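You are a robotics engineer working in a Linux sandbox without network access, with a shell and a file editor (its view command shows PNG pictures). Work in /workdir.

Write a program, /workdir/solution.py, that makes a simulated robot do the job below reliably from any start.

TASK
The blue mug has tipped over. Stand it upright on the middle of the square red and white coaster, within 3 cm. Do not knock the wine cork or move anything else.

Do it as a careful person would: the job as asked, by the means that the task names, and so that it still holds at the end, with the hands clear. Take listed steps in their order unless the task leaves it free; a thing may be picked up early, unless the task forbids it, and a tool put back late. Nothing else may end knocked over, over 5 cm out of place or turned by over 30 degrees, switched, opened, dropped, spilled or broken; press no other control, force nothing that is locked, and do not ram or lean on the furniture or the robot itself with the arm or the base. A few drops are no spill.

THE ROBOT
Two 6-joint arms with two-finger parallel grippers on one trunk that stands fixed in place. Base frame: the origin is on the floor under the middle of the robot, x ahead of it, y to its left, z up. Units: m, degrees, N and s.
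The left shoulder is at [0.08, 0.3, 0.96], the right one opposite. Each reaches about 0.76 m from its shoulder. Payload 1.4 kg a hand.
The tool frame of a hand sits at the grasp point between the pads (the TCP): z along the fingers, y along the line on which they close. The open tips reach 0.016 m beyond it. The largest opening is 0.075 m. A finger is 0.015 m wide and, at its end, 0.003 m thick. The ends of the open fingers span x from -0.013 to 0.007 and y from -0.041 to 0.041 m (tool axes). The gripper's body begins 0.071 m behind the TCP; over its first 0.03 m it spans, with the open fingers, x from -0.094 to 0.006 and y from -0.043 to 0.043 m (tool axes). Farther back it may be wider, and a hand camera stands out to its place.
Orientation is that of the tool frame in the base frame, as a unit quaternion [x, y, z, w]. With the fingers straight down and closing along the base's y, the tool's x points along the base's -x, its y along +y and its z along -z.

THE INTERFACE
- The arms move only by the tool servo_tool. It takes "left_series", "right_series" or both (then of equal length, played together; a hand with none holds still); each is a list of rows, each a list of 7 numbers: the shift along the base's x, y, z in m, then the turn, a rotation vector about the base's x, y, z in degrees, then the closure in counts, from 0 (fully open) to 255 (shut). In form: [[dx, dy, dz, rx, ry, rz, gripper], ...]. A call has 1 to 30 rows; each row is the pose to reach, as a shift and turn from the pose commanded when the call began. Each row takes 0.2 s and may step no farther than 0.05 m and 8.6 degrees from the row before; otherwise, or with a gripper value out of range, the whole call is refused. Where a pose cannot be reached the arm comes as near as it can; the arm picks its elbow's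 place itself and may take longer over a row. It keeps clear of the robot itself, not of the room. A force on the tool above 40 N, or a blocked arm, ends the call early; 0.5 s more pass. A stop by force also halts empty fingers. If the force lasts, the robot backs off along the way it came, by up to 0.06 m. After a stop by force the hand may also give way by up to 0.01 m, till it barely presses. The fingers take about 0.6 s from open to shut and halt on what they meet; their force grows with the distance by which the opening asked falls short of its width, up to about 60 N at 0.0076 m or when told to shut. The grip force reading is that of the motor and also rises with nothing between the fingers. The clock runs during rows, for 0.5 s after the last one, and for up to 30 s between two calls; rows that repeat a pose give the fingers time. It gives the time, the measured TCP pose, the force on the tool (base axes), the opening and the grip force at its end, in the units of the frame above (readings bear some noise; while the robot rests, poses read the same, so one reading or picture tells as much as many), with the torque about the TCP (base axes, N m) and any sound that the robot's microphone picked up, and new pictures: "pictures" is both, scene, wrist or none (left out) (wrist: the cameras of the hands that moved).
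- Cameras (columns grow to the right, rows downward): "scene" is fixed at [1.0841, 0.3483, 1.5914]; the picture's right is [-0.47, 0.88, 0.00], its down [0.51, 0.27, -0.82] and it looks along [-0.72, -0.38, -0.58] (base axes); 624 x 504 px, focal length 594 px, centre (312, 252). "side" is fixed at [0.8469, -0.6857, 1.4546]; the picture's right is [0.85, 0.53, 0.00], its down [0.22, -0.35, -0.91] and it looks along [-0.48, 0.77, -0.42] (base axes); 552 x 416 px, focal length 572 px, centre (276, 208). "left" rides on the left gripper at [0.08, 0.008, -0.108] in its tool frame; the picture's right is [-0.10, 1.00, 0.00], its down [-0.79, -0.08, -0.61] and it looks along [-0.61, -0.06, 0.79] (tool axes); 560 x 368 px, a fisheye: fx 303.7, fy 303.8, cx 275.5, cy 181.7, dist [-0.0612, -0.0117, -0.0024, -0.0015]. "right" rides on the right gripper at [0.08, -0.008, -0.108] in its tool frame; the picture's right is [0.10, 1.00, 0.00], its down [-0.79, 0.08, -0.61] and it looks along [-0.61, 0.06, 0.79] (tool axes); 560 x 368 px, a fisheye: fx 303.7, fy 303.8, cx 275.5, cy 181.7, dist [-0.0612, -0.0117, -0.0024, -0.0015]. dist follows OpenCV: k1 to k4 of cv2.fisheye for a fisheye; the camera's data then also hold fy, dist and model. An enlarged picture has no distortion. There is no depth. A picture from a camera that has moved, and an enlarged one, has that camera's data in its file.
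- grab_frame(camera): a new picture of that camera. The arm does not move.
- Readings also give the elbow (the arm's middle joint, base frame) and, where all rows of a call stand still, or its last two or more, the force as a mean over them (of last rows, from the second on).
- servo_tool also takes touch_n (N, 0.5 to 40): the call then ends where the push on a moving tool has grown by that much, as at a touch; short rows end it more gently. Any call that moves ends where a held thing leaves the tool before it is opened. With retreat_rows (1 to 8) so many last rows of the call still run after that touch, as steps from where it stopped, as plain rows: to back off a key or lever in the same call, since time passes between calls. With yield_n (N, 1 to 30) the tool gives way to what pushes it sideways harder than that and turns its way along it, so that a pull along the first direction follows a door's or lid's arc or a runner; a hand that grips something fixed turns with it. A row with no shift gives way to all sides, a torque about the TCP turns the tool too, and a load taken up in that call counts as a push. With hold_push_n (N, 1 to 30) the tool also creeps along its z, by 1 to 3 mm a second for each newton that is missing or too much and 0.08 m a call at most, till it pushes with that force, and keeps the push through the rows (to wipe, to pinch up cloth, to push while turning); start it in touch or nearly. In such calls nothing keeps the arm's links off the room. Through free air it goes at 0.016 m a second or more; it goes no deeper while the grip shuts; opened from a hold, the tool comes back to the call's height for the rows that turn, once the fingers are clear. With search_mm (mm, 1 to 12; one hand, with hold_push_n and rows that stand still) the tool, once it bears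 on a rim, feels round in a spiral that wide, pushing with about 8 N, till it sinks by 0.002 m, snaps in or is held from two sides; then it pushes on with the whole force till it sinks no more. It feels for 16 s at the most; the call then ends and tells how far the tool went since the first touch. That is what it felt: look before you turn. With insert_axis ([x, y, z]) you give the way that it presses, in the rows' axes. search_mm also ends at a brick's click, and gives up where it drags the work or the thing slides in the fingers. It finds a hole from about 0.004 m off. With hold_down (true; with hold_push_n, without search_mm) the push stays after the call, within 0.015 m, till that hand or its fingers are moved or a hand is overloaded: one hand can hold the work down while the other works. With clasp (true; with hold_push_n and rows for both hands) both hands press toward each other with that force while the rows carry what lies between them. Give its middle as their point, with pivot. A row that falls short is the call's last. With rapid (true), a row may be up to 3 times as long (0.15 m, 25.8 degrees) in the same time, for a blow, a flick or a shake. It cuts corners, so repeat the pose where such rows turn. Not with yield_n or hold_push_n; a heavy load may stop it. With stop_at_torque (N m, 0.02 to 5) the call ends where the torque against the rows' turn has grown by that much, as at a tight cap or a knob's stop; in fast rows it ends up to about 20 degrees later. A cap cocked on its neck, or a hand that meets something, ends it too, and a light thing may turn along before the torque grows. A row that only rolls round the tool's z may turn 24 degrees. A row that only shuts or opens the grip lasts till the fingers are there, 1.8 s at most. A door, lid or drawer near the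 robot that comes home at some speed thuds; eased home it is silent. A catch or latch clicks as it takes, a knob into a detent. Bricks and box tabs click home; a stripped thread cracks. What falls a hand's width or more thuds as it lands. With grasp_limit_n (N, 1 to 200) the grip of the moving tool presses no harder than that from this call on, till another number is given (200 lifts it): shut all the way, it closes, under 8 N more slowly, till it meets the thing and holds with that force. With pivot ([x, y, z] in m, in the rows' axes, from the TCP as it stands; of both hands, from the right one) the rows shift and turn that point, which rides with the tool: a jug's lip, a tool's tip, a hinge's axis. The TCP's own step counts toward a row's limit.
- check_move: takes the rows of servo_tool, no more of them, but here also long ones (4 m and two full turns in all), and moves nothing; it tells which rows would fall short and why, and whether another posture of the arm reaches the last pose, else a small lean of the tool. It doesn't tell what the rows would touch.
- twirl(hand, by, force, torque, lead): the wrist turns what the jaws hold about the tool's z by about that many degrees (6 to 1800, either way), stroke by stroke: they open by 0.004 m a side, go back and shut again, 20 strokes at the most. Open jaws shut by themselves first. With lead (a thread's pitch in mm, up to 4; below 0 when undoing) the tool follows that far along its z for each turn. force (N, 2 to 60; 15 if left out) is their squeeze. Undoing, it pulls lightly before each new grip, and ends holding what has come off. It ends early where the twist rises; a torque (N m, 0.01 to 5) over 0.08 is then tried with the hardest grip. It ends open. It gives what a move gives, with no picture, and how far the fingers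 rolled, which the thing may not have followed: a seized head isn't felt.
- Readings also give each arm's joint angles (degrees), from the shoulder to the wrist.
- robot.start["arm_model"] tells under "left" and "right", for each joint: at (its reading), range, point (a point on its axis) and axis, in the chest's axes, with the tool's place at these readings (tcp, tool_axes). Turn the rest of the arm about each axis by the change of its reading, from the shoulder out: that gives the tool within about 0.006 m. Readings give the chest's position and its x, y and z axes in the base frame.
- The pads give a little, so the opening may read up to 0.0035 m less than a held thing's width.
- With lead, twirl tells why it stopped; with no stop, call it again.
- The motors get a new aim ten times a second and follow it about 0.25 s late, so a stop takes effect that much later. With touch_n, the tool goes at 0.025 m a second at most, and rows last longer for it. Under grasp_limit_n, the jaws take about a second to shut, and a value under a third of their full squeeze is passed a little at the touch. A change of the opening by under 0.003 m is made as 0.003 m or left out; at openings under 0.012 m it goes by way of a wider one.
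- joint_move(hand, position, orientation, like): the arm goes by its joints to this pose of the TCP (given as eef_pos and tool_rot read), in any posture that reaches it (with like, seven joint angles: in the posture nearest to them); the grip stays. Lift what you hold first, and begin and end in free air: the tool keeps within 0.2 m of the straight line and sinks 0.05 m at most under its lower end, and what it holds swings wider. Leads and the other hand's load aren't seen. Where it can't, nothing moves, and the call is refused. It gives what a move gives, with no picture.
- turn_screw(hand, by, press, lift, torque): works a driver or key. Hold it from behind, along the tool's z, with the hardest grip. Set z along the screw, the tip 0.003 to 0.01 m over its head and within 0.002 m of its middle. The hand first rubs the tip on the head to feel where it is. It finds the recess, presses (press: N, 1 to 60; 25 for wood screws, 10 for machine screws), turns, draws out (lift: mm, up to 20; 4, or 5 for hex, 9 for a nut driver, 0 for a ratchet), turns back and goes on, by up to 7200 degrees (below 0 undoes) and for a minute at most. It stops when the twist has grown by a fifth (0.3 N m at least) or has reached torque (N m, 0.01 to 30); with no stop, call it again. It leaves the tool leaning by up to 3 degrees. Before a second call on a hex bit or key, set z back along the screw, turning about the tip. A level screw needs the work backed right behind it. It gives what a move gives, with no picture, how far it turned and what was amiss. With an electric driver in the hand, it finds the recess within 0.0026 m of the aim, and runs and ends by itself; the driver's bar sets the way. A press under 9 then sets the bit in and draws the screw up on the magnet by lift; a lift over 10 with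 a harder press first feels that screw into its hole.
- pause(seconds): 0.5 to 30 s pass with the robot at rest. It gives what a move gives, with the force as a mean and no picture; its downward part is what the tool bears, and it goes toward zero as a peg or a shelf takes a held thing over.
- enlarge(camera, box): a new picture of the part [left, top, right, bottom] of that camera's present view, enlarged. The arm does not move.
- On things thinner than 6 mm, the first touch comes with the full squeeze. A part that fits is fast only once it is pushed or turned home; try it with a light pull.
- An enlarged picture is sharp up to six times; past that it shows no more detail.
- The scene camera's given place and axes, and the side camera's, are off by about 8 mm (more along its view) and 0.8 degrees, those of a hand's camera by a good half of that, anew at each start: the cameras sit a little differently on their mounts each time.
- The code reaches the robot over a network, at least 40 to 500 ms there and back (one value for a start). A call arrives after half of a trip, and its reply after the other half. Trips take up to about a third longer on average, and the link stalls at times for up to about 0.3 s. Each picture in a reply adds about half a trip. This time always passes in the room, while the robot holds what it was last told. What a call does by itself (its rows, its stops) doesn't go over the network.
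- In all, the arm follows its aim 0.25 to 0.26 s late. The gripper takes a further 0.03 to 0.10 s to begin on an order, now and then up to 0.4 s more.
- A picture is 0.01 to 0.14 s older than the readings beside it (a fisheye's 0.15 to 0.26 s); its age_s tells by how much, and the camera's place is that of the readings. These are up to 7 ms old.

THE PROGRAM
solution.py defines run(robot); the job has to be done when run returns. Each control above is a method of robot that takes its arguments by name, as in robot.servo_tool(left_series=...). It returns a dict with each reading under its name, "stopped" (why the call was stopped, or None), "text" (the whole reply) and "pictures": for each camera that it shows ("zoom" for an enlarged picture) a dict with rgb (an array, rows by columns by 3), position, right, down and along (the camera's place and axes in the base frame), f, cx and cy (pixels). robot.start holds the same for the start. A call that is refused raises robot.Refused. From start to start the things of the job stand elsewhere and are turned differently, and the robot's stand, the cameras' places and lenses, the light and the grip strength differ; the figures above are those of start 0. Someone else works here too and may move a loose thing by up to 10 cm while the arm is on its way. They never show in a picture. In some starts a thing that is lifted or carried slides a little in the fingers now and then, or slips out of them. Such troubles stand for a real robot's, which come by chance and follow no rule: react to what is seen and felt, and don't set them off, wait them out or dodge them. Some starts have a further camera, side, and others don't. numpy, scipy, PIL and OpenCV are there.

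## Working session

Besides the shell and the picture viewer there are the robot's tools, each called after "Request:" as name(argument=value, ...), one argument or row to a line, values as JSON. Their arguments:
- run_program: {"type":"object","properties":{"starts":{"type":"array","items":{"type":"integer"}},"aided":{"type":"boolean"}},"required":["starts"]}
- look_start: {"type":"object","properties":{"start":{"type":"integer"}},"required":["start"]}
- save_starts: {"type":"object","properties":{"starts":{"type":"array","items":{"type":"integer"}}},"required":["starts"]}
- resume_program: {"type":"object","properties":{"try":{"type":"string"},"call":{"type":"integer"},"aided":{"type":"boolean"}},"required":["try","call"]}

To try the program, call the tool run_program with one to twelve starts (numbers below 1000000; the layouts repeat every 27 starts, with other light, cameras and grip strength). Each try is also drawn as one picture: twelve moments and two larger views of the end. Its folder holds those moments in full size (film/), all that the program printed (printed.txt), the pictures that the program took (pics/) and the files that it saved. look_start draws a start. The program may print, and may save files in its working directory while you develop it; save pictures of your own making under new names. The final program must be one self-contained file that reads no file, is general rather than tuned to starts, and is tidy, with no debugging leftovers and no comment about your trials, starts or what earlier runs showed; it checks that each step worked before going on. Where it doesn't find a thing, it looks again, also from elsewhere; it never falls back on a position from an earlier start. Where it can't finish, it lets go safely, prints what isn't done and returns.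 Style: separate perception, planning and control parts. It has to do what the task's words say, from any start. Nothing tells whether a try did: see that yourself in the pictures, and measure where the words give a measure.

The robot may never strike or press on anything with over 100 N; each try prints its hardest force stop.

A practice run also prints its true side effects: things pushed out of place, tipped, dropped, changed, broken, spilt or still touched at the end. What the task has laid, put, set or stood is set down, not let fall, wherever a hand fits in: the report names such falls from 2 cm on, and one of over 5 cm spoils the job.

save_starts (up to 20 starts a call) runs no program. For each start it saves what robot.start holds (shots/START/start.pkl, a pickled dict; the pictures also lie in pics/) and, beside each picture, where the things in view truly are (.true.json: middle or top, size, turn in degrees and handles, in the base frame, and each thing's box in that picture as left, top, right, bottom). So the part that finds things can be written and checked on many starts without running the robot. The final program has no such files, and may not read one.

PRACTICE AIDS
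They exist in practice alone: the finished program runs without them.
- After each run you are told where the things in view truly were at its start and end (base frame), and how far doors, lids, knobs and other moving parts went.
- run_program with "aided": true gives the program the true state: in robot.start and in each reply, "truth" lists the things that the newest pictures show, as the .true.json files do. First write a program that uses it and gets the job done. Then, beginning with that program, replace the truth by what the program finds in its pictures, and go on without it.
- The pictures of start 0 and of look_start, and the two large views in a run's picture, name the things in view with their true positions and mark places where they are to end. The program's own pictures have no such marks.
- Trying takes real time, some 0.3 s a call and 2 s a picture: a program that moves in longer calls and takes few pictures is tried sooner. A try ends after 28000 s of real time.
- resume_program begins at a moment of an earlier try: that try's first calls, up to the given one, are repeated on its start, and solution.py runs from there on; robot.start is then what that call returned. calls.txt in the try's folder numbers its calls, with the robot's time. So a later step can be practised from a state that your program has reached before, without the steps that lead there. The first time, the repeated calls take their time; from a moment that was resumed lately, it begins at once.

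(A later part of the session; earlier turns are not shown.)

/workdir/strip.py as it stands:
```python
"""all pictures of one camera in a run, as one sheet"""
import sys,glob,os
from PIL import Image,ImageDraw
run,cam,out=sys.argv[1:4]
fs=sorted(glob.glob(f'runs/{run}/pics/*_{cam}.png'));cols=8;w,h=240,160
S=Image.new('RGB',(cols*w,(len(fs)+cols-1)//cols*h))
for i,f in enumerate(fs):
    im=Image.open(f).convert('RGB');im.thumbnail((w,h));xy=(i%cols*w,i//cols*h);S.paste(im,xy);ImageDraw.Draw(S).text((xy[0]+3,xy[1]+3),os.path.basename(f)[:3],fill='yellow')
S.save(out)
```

View /workdir/v/s1.png

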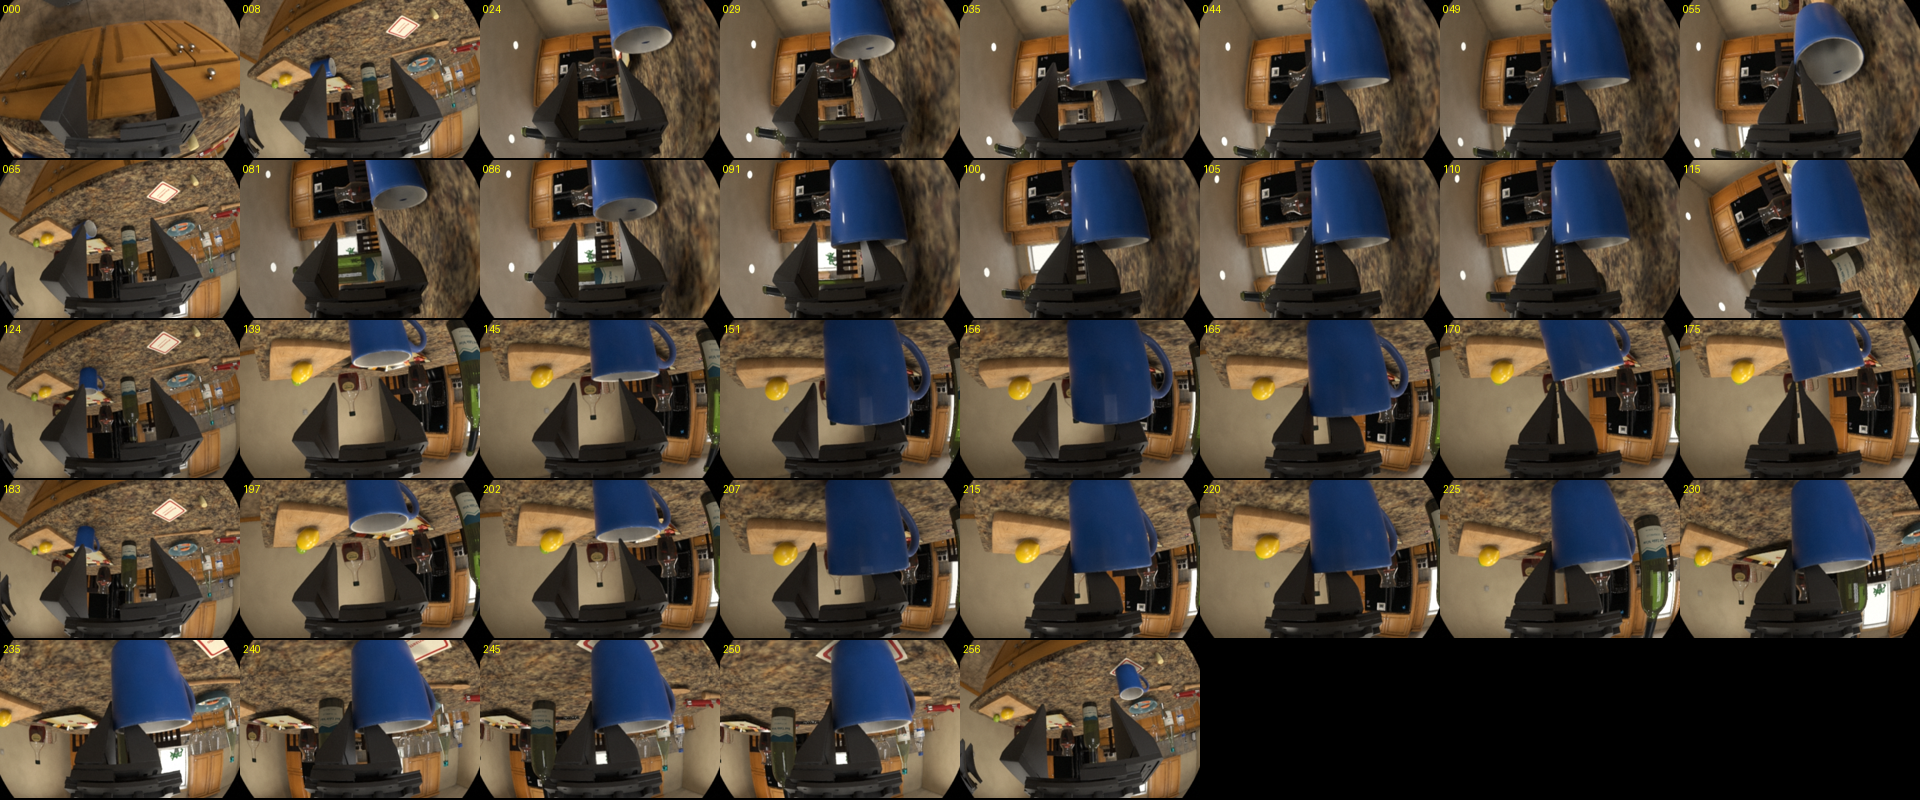

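View /workdir/v/s2.png

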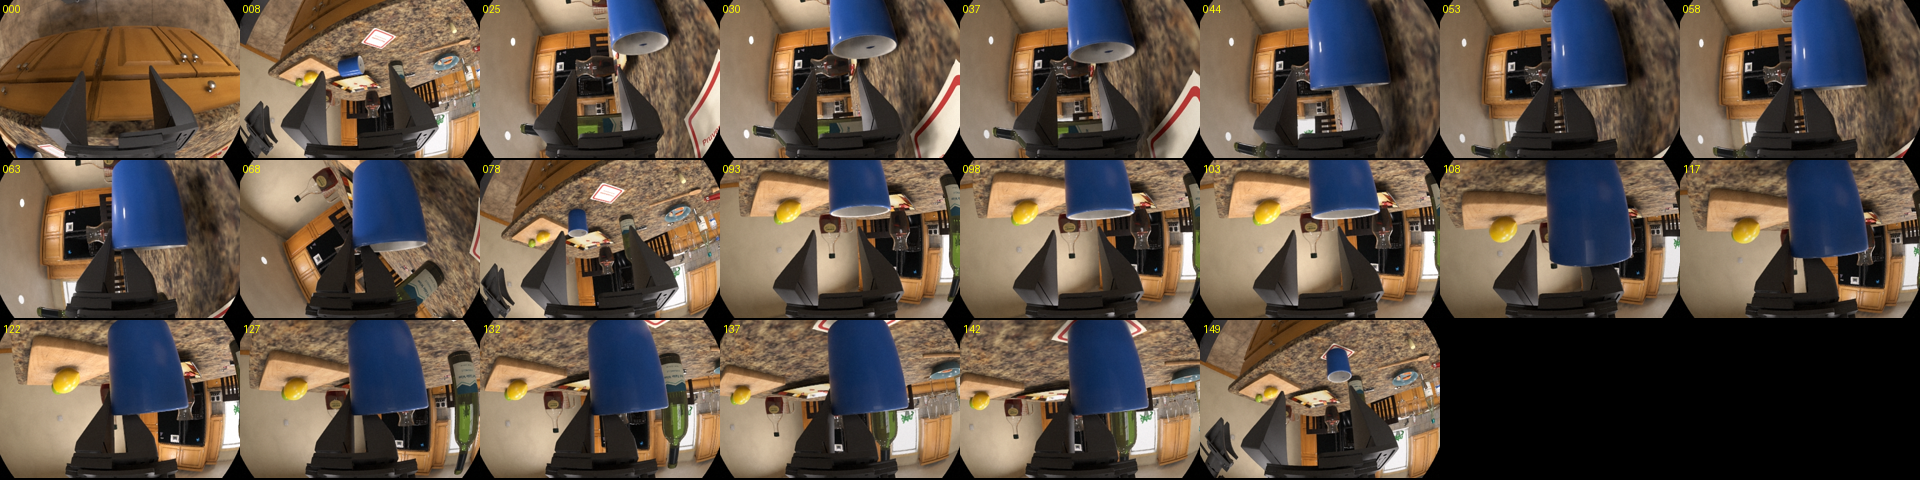

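View /workdir/v/s3.png

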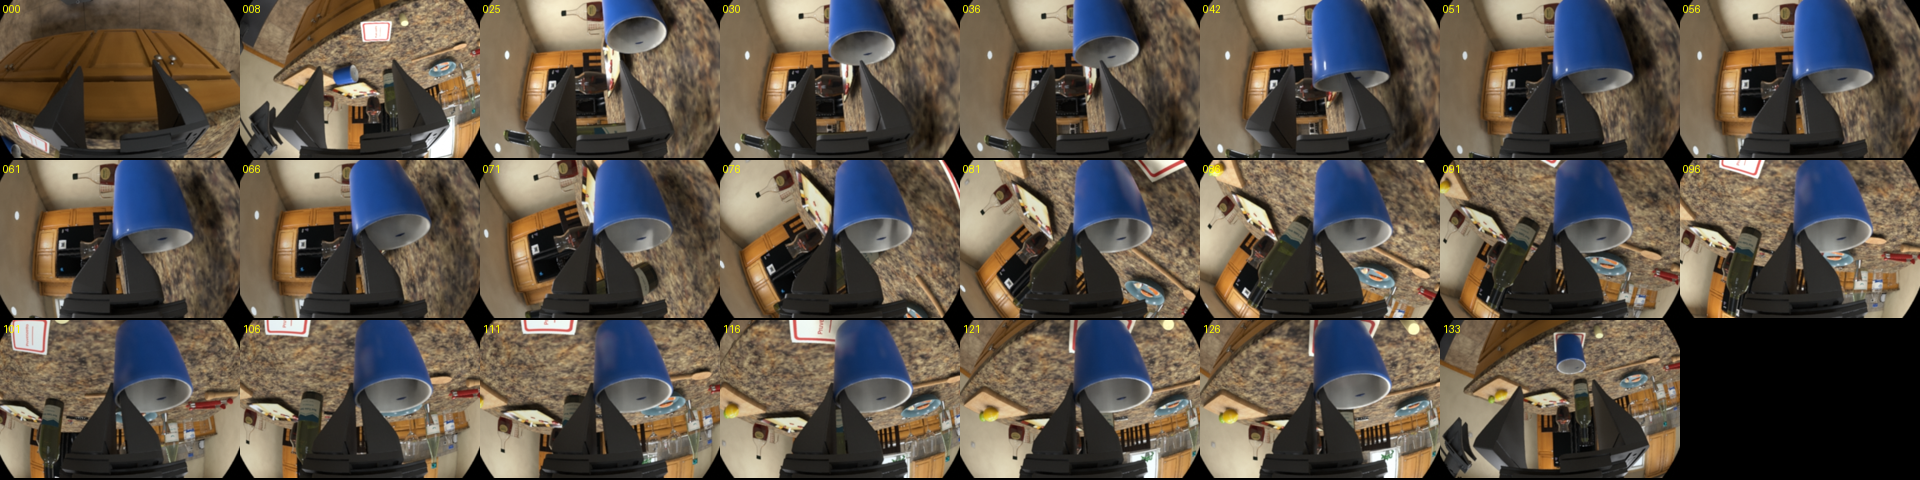

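Request:
run_program(
  starts=[632499,111670,87992,743327,467483,980388,165696,662096,766978,22463,111793,315069],
)

```text
start 632499: the program ran to its end; ended at 104 s after 99 calls; force stops 0; side effects: none; picture: runs/040_start632499/film.png
truly, at the start (base frame, m): mug middle [0.618, -0.143, 0.931], turned -8.0 degrees; coaster middle [0.526, 0.146, 0.901], turned 24.0 degrees; wine cork middle [0.63, 0.167, 0.919], turned -9.0 degrees; lemon middle [0.562, -0.36, 0.95], turned -112.0 degrees; wooden board middle [0.57, -0.42, 0.911], turned -90.0 degrees; lime middle [0.577, -0.5, 0.945], turned -62.0 degrees; serving drawer middle [0.626, -0.236, 0.761], slid to 0.0 (shut 0.0, open 0.4); bar drawer middle [0.626, 0.45, 0.762], slid to 0.0 (shut 0.0, open 0.4); wooden spoon middle [0.702, 0.3, 0.908], turned 92.0 degrees
truly, at the end (base frame, m): mug middle [0.535, 0.141, 0.949], turned -28.0 degrees; coaster middle [0.526, 0.146, 0.901], turned 24.0 degrees; wine cork middle [0.63, 0.167, 0.919], turned -9.0 degrees; lemon middle [0.562, -0.36, 0.95], turned -112.0 degrees
truly, parts that move: serving drawer slides from 0 (shut) to 400 (open) mm: 0 at the start, 0 to 0 on the way, 0 at the end; bar drawer slides from 0 (shut) to 400 (open) mm: 0 at the start, 0 to 0 on the way, 0 at the end; corkscrew worm turns from 0 (shut) to 90 (open) degrees: -0 at the start, -0 to -0 on the way, -0 at the end; corkscrew lever turns from 0 (shut) to 130 (open) degrees: 0 at the start, 0 to 0 on the way, 0 at the end
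The mug stands on the middle of the coaster.

start 111670: the program ran to its end; ended at 97 s after 98 calls; force stops 0; side effects: none; picture: runs/040_start111670/film.png
truly, at the start (base frame, m): mug middle [0.618, -0.093, 0.931], turned -8.0 degrees; coaster middle [0.482, 0.105, 0.901], turned -73.0 degrees; wine cork middle [0.431, 0.226, 0.919], turned -157.0 degrees; lemon middle [0.562, -0.31, 0.95], turned -112.0 degrees; wooden board middle [0.57, -0.37, 0.911], turned -90.0 degrees; lime middle [0.577, -0.45, 0.945], turned -62.0 degrees; serving drawer middle [0.626, -0.185, 0.761], slid to 0.0 (shut 0.0, open 0.4); bar drawer middle [0.626, 0.5, 0.762], slid to 0.0 (shut 0.0, open 0.4); wooden spoon middle [0.702, 0.35, 0.908], turned 92.0 degrees
truly, at the end (base frame, m): mug middle [0.493, 0.102, 0.949], turned 14.0 degrees; coaster middle [0.482, 0.105, 0.901], turned -73.0 degrees; wine cork middle [0.431, 0.226, 0.919], turned -157.0 degrees; lemon middle [0.562, -0.31, 0.95], turned -112.0 degrees; wooden board middle [0.57, -0.37, 0.911], turned -90.0 degrees
truly, parts that move: serving drawer slides from 0 (shut) to 400 (open) mm: 0 at the start, 0 to 0 on the way, 0 at the end; bar drawer slides from 0 (shut) to 400 (open) mm: 0 at the start, 0 to 0 on the way, 0 at the end; corkscrew worm turns from 0 (shut) to 90 (open) degrees: -0 at the start, -0 to -0 on the way, -0 at the end; corkscrew lever turns from 0 (shut) to 130 (open) degrees: 0 at the start, 0 to 0 on the way, 0 at the end
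The mug stands on the middle of the coaster.

start 87992: the program ran to its end; ended at 81 s after 96 calls; force stops 0; side effects: none; picture: runs/040_start87992/film.png
truly, at the start (base frame, m): mug middle [0.618, -0.093, 0.931], turned -8.0 degrees; coaster middle [0.486, 0.22, 0.901], turned 47.0 degrees; wine cork middle [0.599, 0.335, 0.919], turned -15.0 degrees; lemon middle [0.562, -0.31, 0.95], turned -112.0 degrees; wooden board middle [0.57, -0.37, 0.911], turned -90.0 degrees; lime middle [0.577, -0.45, 0.945], turned -62.0 degrees; serving drawer middle [0.626, -0.185, 0.761], slid to 0.0 (shut 0.0, open 0.4); bar drawer middle [0.626, 0.5, 0.762], slid to 0.0 (shut 0.0, open 0.4); wooden spoon middle [0.702, 0.35, 0.908], turned 92.0 degrees
truly, at the end (base frame, m): mug middle [0.5, 0.222, 0.949], turned 8.0 degrees; coaster middle [0.486, 0.22, 0.901], turned 47.0 degrees; wine cork middle [0.599, 0.335, 0.919], turned -15.0 degrees; lemon middle [0.562, -0.31, 0.95], turned -112.0 degrees; wooden board middle [0.57, -0.37, 0.911], turned -90.0 degrees
truly, parts that move: serving drawer slides from 0 (shut) to 400 (open) mm: 0 at the start, 0 to 0 on the way, 0 at the end; bar drawer slides from 0 (shut) to 400 (open) mm: 0 at the start, 0 to 0 on the way, 0 at the end; corkscrew worm turns from 0 (shut) to 90 (open) degrees: -0 at the start, -0 to -0 on the way, -0 at the end; corkscrew lever turns from 0 (shut) to 130 (open) degrees: 0 at the start, 0 to 0 on the way, 0 at the end
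The mug stands on the middle of the coaster.

start 743327: the program ran to its end; ended at 184 s after 178 calls; force stops 0; side effects: none; picture: runs/040_start743327/film.png
truly, at the start (base frame, m): mug middle [0.618, -0.093, 0.931], turned -8.0 degrees; coaster middle [0.486, 0.069, 0.901], turned 172.0 degrees; wine cork middle [0.453, 0.171, 0.919], turned -167.0 degrees; lemon middle [0.562, -0.31, 0.95], turned -112.0 degrees; wooden board middle [0.57, -0.37, 0.911], turned -90.0 degrees; lime middle [0.577, -0.45, 0.945], turned -62.0 degrees; serving drawer middle [0.626, -0.185, 0.761], slid to 0.0 (shut 0.0, open 0.4); bar drawer middle [0.626, 0.5, 0.762], slid to 0.0 (shut 0.0, open 0.4); wooden spoon middle [0.702, 0.35, 0.908], turned 92.0 degrees
truly, at the end (base frame, m): mug middle [0.497, 0.062, 0.949], turned -25.0 degrees; coaster middle [0.489, 0.072, 0.901], turned 172.0 degrees; wine cork middle [0.453, 0.171, 0.919], turned -167.0 degrees; lemon middle [0.562, -0.31, 0.95], turned -112.0 degrees
truly, parts that move: serving drawer slides from 0 (shut) to 400 (open) mm: 0 at the start, 0 to 0 on the way, 0 at the end; bar drawer slides from 0 (shut) to 400 (open) mm: 0 at the start, 0 to 0 on the way, 0 at the end; corkscrew worm turns from 0 (shut) to 90 (open) degrees: -0 at the start, -0 to -0 on the way, -0 at the end
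The mug stands on the middle of the coaster.

start 467483: the program ran to its end; ended at 74 s after 96 calls; force stops 0; side effects: none; picture: runs/040_start467483/film.png
truly, at the start (base frame, m): mug middle [0.568, -0.093, 0.931], turned -8.0 degrees; coaster middle [0.418, 0.226, 0.901], turned -145.0 degrees; wine cork middle [0.509, 0.426, 0.919], turned 96.0 degrees; lemon middle [0.512, -0.31, 0.95], turned -112.0 degrees; wooden board middle [0.52, -0.37, 0.911], turned -90.0 degrees; lime middle [0.527, -0.45, 0.945], turned -62.0 degrees; serving drawer middle [0.576, -0.185, 0.761], slid to 0.0 (shut 0.0, open 0.4); wooden spoon middle [0.652, 0.35, 0.908], turned 92.0 degrees; bar drawer middle [0.576, 0.5, 0.762], slid to 0.0 (shut 0.0, open 0.4)
truly, at the end (base frame, m): mug middle [0.43, 0.23, 0.949], turned 22.0 degrees; coaster middle [0.418, 0.226, 0.901], turned -145.0 degrees; wine cork middle [0.509, 0.426, 0.919], turned 96.0 degrees; lemon middle [0.512, -0.31, 0.95], turned -112.0 degrees; wooden board middle [0.52, -0.37, 0.911], turned -90.0 degrees
truly, parts that move: serving drawer slides from 0 (shut) to 400 (open) mm: 0 at the start, 0 to 0 on the way, 0 at the end; bar drawer slides from 0 (shut) to 400 (open) mm: 0 at the start, 0 to 0 on the way, 0 at the end
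The mug stands on the middle of the coaster.

start 980388: the program ran to its end; ended at 79 s after 102 calls; force stops 0; side effects: none; picture: runs/040_start980388/film.png
truly, at the start (base frame, m): mug middle [0.618, -0.043, 0.931], turned -8.0 degrees; coaster middle [0.536, 0.123, 0.901], turned -148.0 degrees; wine cork middle [0.556, 0.412, 0.919], turned -87.0 degrees; lemon middle [0.562, -0.26, 0.95], turned -112.0 degrees; wooden board middle [0.57, -0.32, 0.911], turned -90.0 degrees; lime middle [0.577, -0.4, 0.945], turned -62.0 degrees; serving drawer middle [0.626, -0.135, 0.761], slid to 0.0 (shut 0.0, open 0.4); wooden spoon middle [0.702, 0.4, 0.908], turned 92.0 degrees; bar drawer middle [0.626, 0.55, 0.762], slid to 0.0 (shut 0.0, open 0.4)
truly, at the end (base frame, m): mug middle [0.548, 0.122, 0.949], turned -5.0 degrees; coaster middle [0.536, 0.123, 0.901], turned -148.0 degrees; wine cork middle [0.556, 0.412, 0.919], turned -87.0 degrees; lemon middle [0.562, -0.26, 0.95], turned -112.0 degrees; wooden board middle [0.57, -0.32, 0.911], turned -90.0 degrees; lime middle [0.577, -0.4, 0.945], turned -62.0 degrees
truly, parts that move: serving drawer slides from 0 (shut) to 400 (open) mm: 0 at the start, 0 to 0 on the way, 0 at the end; bar drawer slides from 0 (shut) to 400 (open) mm: 0 at the start, 0 to 0 on the way, 0 at the end; corkscrew worm turns from 0 (shut) to 90 (open) degrees: -0 at the start, -0 to -0 on the way, -0 at the end; corkscrew lever turns from 0 (shut) to 130 (open) degrees: 0 at the start, 0 to 0 on the way, 0 at the end
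The mug stands on the middle of the coaster.

start 165696: the program ran to its end; ended at 96 s after 99 calls; force stops 0; side effects: none; picture: runs/040_start165696/film.png
truly, at the start (base frame, m): mug middle [0.618, -0.143, 0.931], turned -8.0 degrees; coaster middle [0.526, 0.146, 0.901], turned 24.0 degrees; wine cork middle [0.63, 0.167, 0.919], turned -9.0 degrees; lemon middle [0.562, -0.36, 0.95], turned -112.0 degrees; wooden board middle [0.57, -0.42, 0.911], turned -90.0 degrees; lime middle [0.577, -0.5, 0.945], turned -62.0 degrees; serving drawer middle [0.626, -0.236, 0.761], slid to 0.0 (shut 0.0, open 0.4); bar drawer middle [0.626, 0.45, 0.762], slid to 0.0 (shut 0.0, open 0.4); wooden spoon middle [0.702, 0.3, 0.908], turned 92.0 degrees
truly, at the end (base frame, m): mug middle [0.537, 0.143, 0.949], turned -25.0 degrees; coaster middle [0.526, 0.146, 0.901], turned 24.0 degrees; wine cork middle [0.63, 0.167, 0.919], turned -9.0 degrees; lemon middle [0.562, -0.36, 0.95], turned -112.0 degrees
truly, parts that move: serving drawer slides from 0 (shut) to 400 (open) mm: 0 at the start, 0 to 0 on the way, 0 at the end; bar drawer slides from 0 (shut) to 400 (open) mm: 0 at the start, 0 to 0 on the way, 0 at the end; corkscrew worm turns from 0 (shut) to 90 (open) degrees: -0 at the start, -0 to -0 on the way, -0 at the end; corkscrew lever turns from 0 (shut) to 130 (open) degrees: 0 at the start, 0 to 0 on the way, 0 at the end
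The mug stands on the middle of the coaster.

start 662096: the program ran to its end; ended at 117 s after 102 calls; force stops 0; side effects: none; picture: runs/040_start662096/film.png
truly, at the start (base frame, m): mug middle [0.618, -0.043, 0.931], turned -8.0 degrees; coaster middle [0.476, 0.375, 0.901], turned 36.0 degrees; wine cork middle [0.646, 0.389, 0.919], turned 89.0 degrees; lemon middle [0.562, -0.26, 0.95], turned -112.0 degrees; wooden board middle [0.57, -0.32, 0.911], turned -90.0 degrees; lime middle [0.577, -0.4, 0.945], turned -62.0 degrees; serving drawer middle [0.626, -0.135, 0.761], slid to 0.0 (shut 0.0, open 0.4); wooden spoon middle [0.702, 0.4, 0.908], turned 92.0 degrees; bar drawer middle [0.626, 0.55, 0.762], slid to 0.0 (shut 0.0, open 0.4)
truly, at the end (base frame, m): mug middle [0.487, 0.377, 0.949], turned 17.0 degrees; coaster middle [0.476, 0.375, 0.901], turned 36.0 degrees; wine cork middle [0.646, 0.389, 0.919], turned 89.0 degrees; lemon middle [0.562, -0.26, 0.95], turned -112.0 degrees
truly, parts that move: serving drawer slides from 0 (shut) to 400 (open) mm: 0 at the start, 0 to 0 on the way, 0 at the end; bar drawer slides from 0 (shut) to 400 (open) mm: 0 at the start, 0 to 0 on the way, 0 at the end; corkscrew worm turns from 0 (shut) to 90 (open) degrees: -0 at the start, -0 to -0 on the way, -0 at the end; corkscrew lever turns from 0 (shut) to 130 (open) degrees: 0 at the start, 0 to 0 on the way, 0 at the end
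The mug stands on the middle of the coaster.

start 766978: the program ran to its end; ended at 119 s after 114 calls; force stops 0; side effects: none; picture: runs/040_start766978/film.png
truly, at the start (base frame, m): mug middle [0.618, -0.093, 0.931], turned -8.0 degrees; coaster middle [0.474, 0.376, 0.901], turned 35.0 degrees; wine cork middle [0.6, 0.38, 0.919], turned 153.0 degrees; lemon middle [0.562, -0.31, 0.95], turned -112.0 degrees; wooden board middle [0.57, -0.37, 0.911], turned -90.0 degrees; lime middle [0.577, -0.45, 0.945], turned -62.0 degrees; serving drawer middle [0.626, -0.185, 0.761], slid to 0.0 (shut 0.0, open 0.4); bar drawer middle [0.626, 0.5, 0.762], slid to 0.0 (shut 0.0, open 0.4); wooden spoon middle [0.702, 0.35, 0.908], turned 92.0 degrees
truly, at the end (base frame, m): mug middle [0.483, 0.383, 0.949], turned 36.0 degrees; coaster middle [0.474, 0.376, 0.901], turned 35.0 degrees; wine cork middle [0.6, 0.38, 0.919], turned 153.0 degrees; lemon middle [0.562, -0.31, 0.95], turned -112.0 degrees
truly, parts that move: serving drawer slides from 0 (shut) to 400 (open) mm: 0 at the start, 0 to 0 on the way, 0 at the end; bar drawer slides from 0 (shut) to 400 (open) mm: 0 at the start, 0 to 0 on the way, 0 at the end; corkscrew worm turns from 0 (shut) to 90 (open) degrees: -0 at the start, -0 to -0 on the way, -0 at the end; corkscrew lever turns from 0 (shut) to 130 (open) degrees: 0 at the start, 0 to 0 on the way, 0 at the end
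The mug stands on the middle of the coaster.

start 22463: the program ran to its end; ended at 82 s after 94 calls; force stops 0; side effects: none; picture: runs/040_start22463/film.png
truly, at the start (base frame, m): mug middle [0.618, -0.093, 0.931], turned -8.0 degrees; coaster middle [0.486, 0.22, 0.901], turned 47.0 degrees; wine cork middle [0.599, 0.335, 0.919], turned -15.0 degrees; lemon middle [0.562, -0.31, 0.95], turned -112.0 degrees; wooden board middle [0.57, -0.37, 0.911], turned -90.0 degrees; lime middle [0.577, -0.45, 0.945], turned -62.0 degrees; serving drawer middle [0.626, -0.185, 0.761], slid to 0.0 (shut 0.0, open 0.4); bar drawer middle [0.626, 0.5, 0.762], slid to 0.0 (shut 0.0, open 0.4); wooden spoon middle [0.702, 0.35, 0.908], turned 92.0 degrees
truly, at the end (base frame, m): mug middle [0.499, 0.22, 0.949], turned 2.0 degrees; coaster middle [0.486, 0.22, 0.901], turned 47.0 degrees; wine cork middle [0.599, 0.335, 0.919], turned -15.0 degrees; lemon middle [0.562, -0.31, 0.95], turned -112.0 degrees; wooden board middle [0.57, -0.37, 0.911], turned -90.0 degrees
truly, parts that move: serving drawer slides from 0 (shut) to 400 (open) mm: 0 at the start, 0 to 0 on the way, 0 at the end; bar drawer slides from 0 (shut) to 400 (open) mm: 0 at the start, 0 to 0 on the way, 0 at the end; corkscrew worm turns from 0 (shut) to 90 (open) degrees: -0 at the start, -0 to -0 on the way, -0 at the end; corkscrew lever turns from 0 (shut) to 130 (open) degrees: 0 at the start, 0 to 0 on the way, 0 at the end
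The mug stands on the middle of the coaster.

start 111793: the program ran to its end; ended at 83 s after 93 calls; force stops 0; side effects: none; picture: runs/040_start111793/film.png
truly, at the start (base frame, m): mug middle [0.618, -0.093, 0.931], turned -8.0 degrees; coaster middle [0.619, 0.064, 0.901], turned 78.0 degrees; wine cork middle [0.6, 0.277, 0.919], turned -15.0 degrees; lemon middle [0.562, -0.31, 0.95], turned -112.0 degrees; wooden board middle [0.57, -0.37, 0.911], turned -90.0 degrees; lime middle [0.577, -0.45, 0.945], turned -62.0 degrees; serving drawer middle [0.626, -0.185, 0.761], slid to 0.0 (shut 0.0, open 0.4); bar drawer middle [0.626, 0.5, 0.762], slid to 0.0 (shut 0.0, open 0.4); wooden spoon middle [0.702, 0.35, 0.908], turned 92.0 degrees
truly, at the end (base frame, m): mug middle [0.63, 0.06, 0.949], turned -36.0 degrees; coaster middle [0.619, 0.064, 0.901], turned 78.0 degrees; wine cork middle [0.6, 0.277, 0.919], turned -15.0 degrees; lemon middle [0.562, -0.31, 0.95], turned -112.0 degrees; wooden board middle [0.57, -0.37, 0.911], turned -90.0 degrees; lime middle [0.577, -0.45, 0.945], turned -62.0 degrees
truly, parts that move: serving drawer slides from 0 (shut) to 400 (open) mm: 0 at the start, 0 to 0 on the way, 0 at the end; bar drawer slides from 0 (shut) to 400 (open) mm: 0 at the start, 0 to 0 on the way, 0 at the end; corkscrew worm turns from 0 (shut) to 90 (open) degrees: -0 at the start, -0 to -0 on the way, -0 at the end; corkscrew lever turns from 0 (shut) to 130 (open) degrees: 0 at the start, 0 to 0 on the way, 0 at the end
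The mug stands on the middle of the coaster.

start 315069: the program ran to its end; ended at 80 s after 97 calls; force stops 0; side effects: none; picture: runs/040_start315069/film.png
truly, at the start (base frame, m): mug middle [0.668, -0.093, 0.931], turned -8.0 degrees; coaster middle [0.512, 0.06, 0.901], turned 123.0 degrees; wine cork middle [0.621, 0.207, 0.919], turned 147.0 degrees; lemon middle [0.612, -0.31, 0.95], turned -112.0 degrees; wooden board middle [0.62, -0.37, 0.911], turned -90.0 degrees; lime middle [0.627, -0.45, 0.945], turned -62.0 degrees; serving drawer middle [0.676, -0.186, 0.761], slid to 0.0 (shut 0.0, open 0.4); wooden spoon middle [0.752, 0.35, 0.908], turned 92.0 degrees; bar drawer middle [0.676, 0.5, 0.762], slid to 0.0 (shut 0.0, open 0.4)
truly, at the end (base frame, m): mug middle [0.525, 0.056, 0.949], turned -3.0 degrees; coaster middle [0.512, 0.06, 0.901], turned 123.0 degrees; wine cork middle [0.621, 0.207, 0.919], turned 147.0 degrees; lemon middle [0.612, -0.31, 0.95], turned -112.0 degrees
truly, parts that move: serving drawer slides from 0 (shut) to 400 (open) mm: 0 at the start, 0 to 0 on the way, 0 at the end; bar drawer slides from 0 (shut) to 400 (open) mm: 0 at the start, 0 to 0 on the way, 0 at the end; corkscrew worm turns from 0 (shut) to 90 (open) degrees: -0 at the start, -0 to -0 on the way, -0 at the end; corkscrew lever turns from 0 (shut) to 130 (open) degrees: 0 at the start, 0 to 0 on the way, 0 at the end
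The mug stands on the middle of the coaster.
```

```bash
cd /workdir && python3 strip.py 040_start743327 left v/s1.png; awk '{printf "%s", substr($4,1,1)}' runs/040_start743327/calls.txt; echo; for d in runs/*_start*; do s=${d##*start}; if [ $((s%27)) -eq 17 ]; then echo $d $(wc -l < $d/calls.txt); fi; done
```

```text
ssssggggsgggsgggsggggsggggssggggsggggssggggssssggggsggggsggggsggggsggggsggggsggggsggggsggggsggggsggggsggggsggggsggggsggggsssggggsgggsgggsggggsggggssggggssssggggsggggsggggssssgggg
runs/009_start17 70
runs/013_start44 117
runs/016_start1016 123
runs/028_start71 152
runs/035_start71 140
runs/038_start299987 155
runs/040_start743327 178
```

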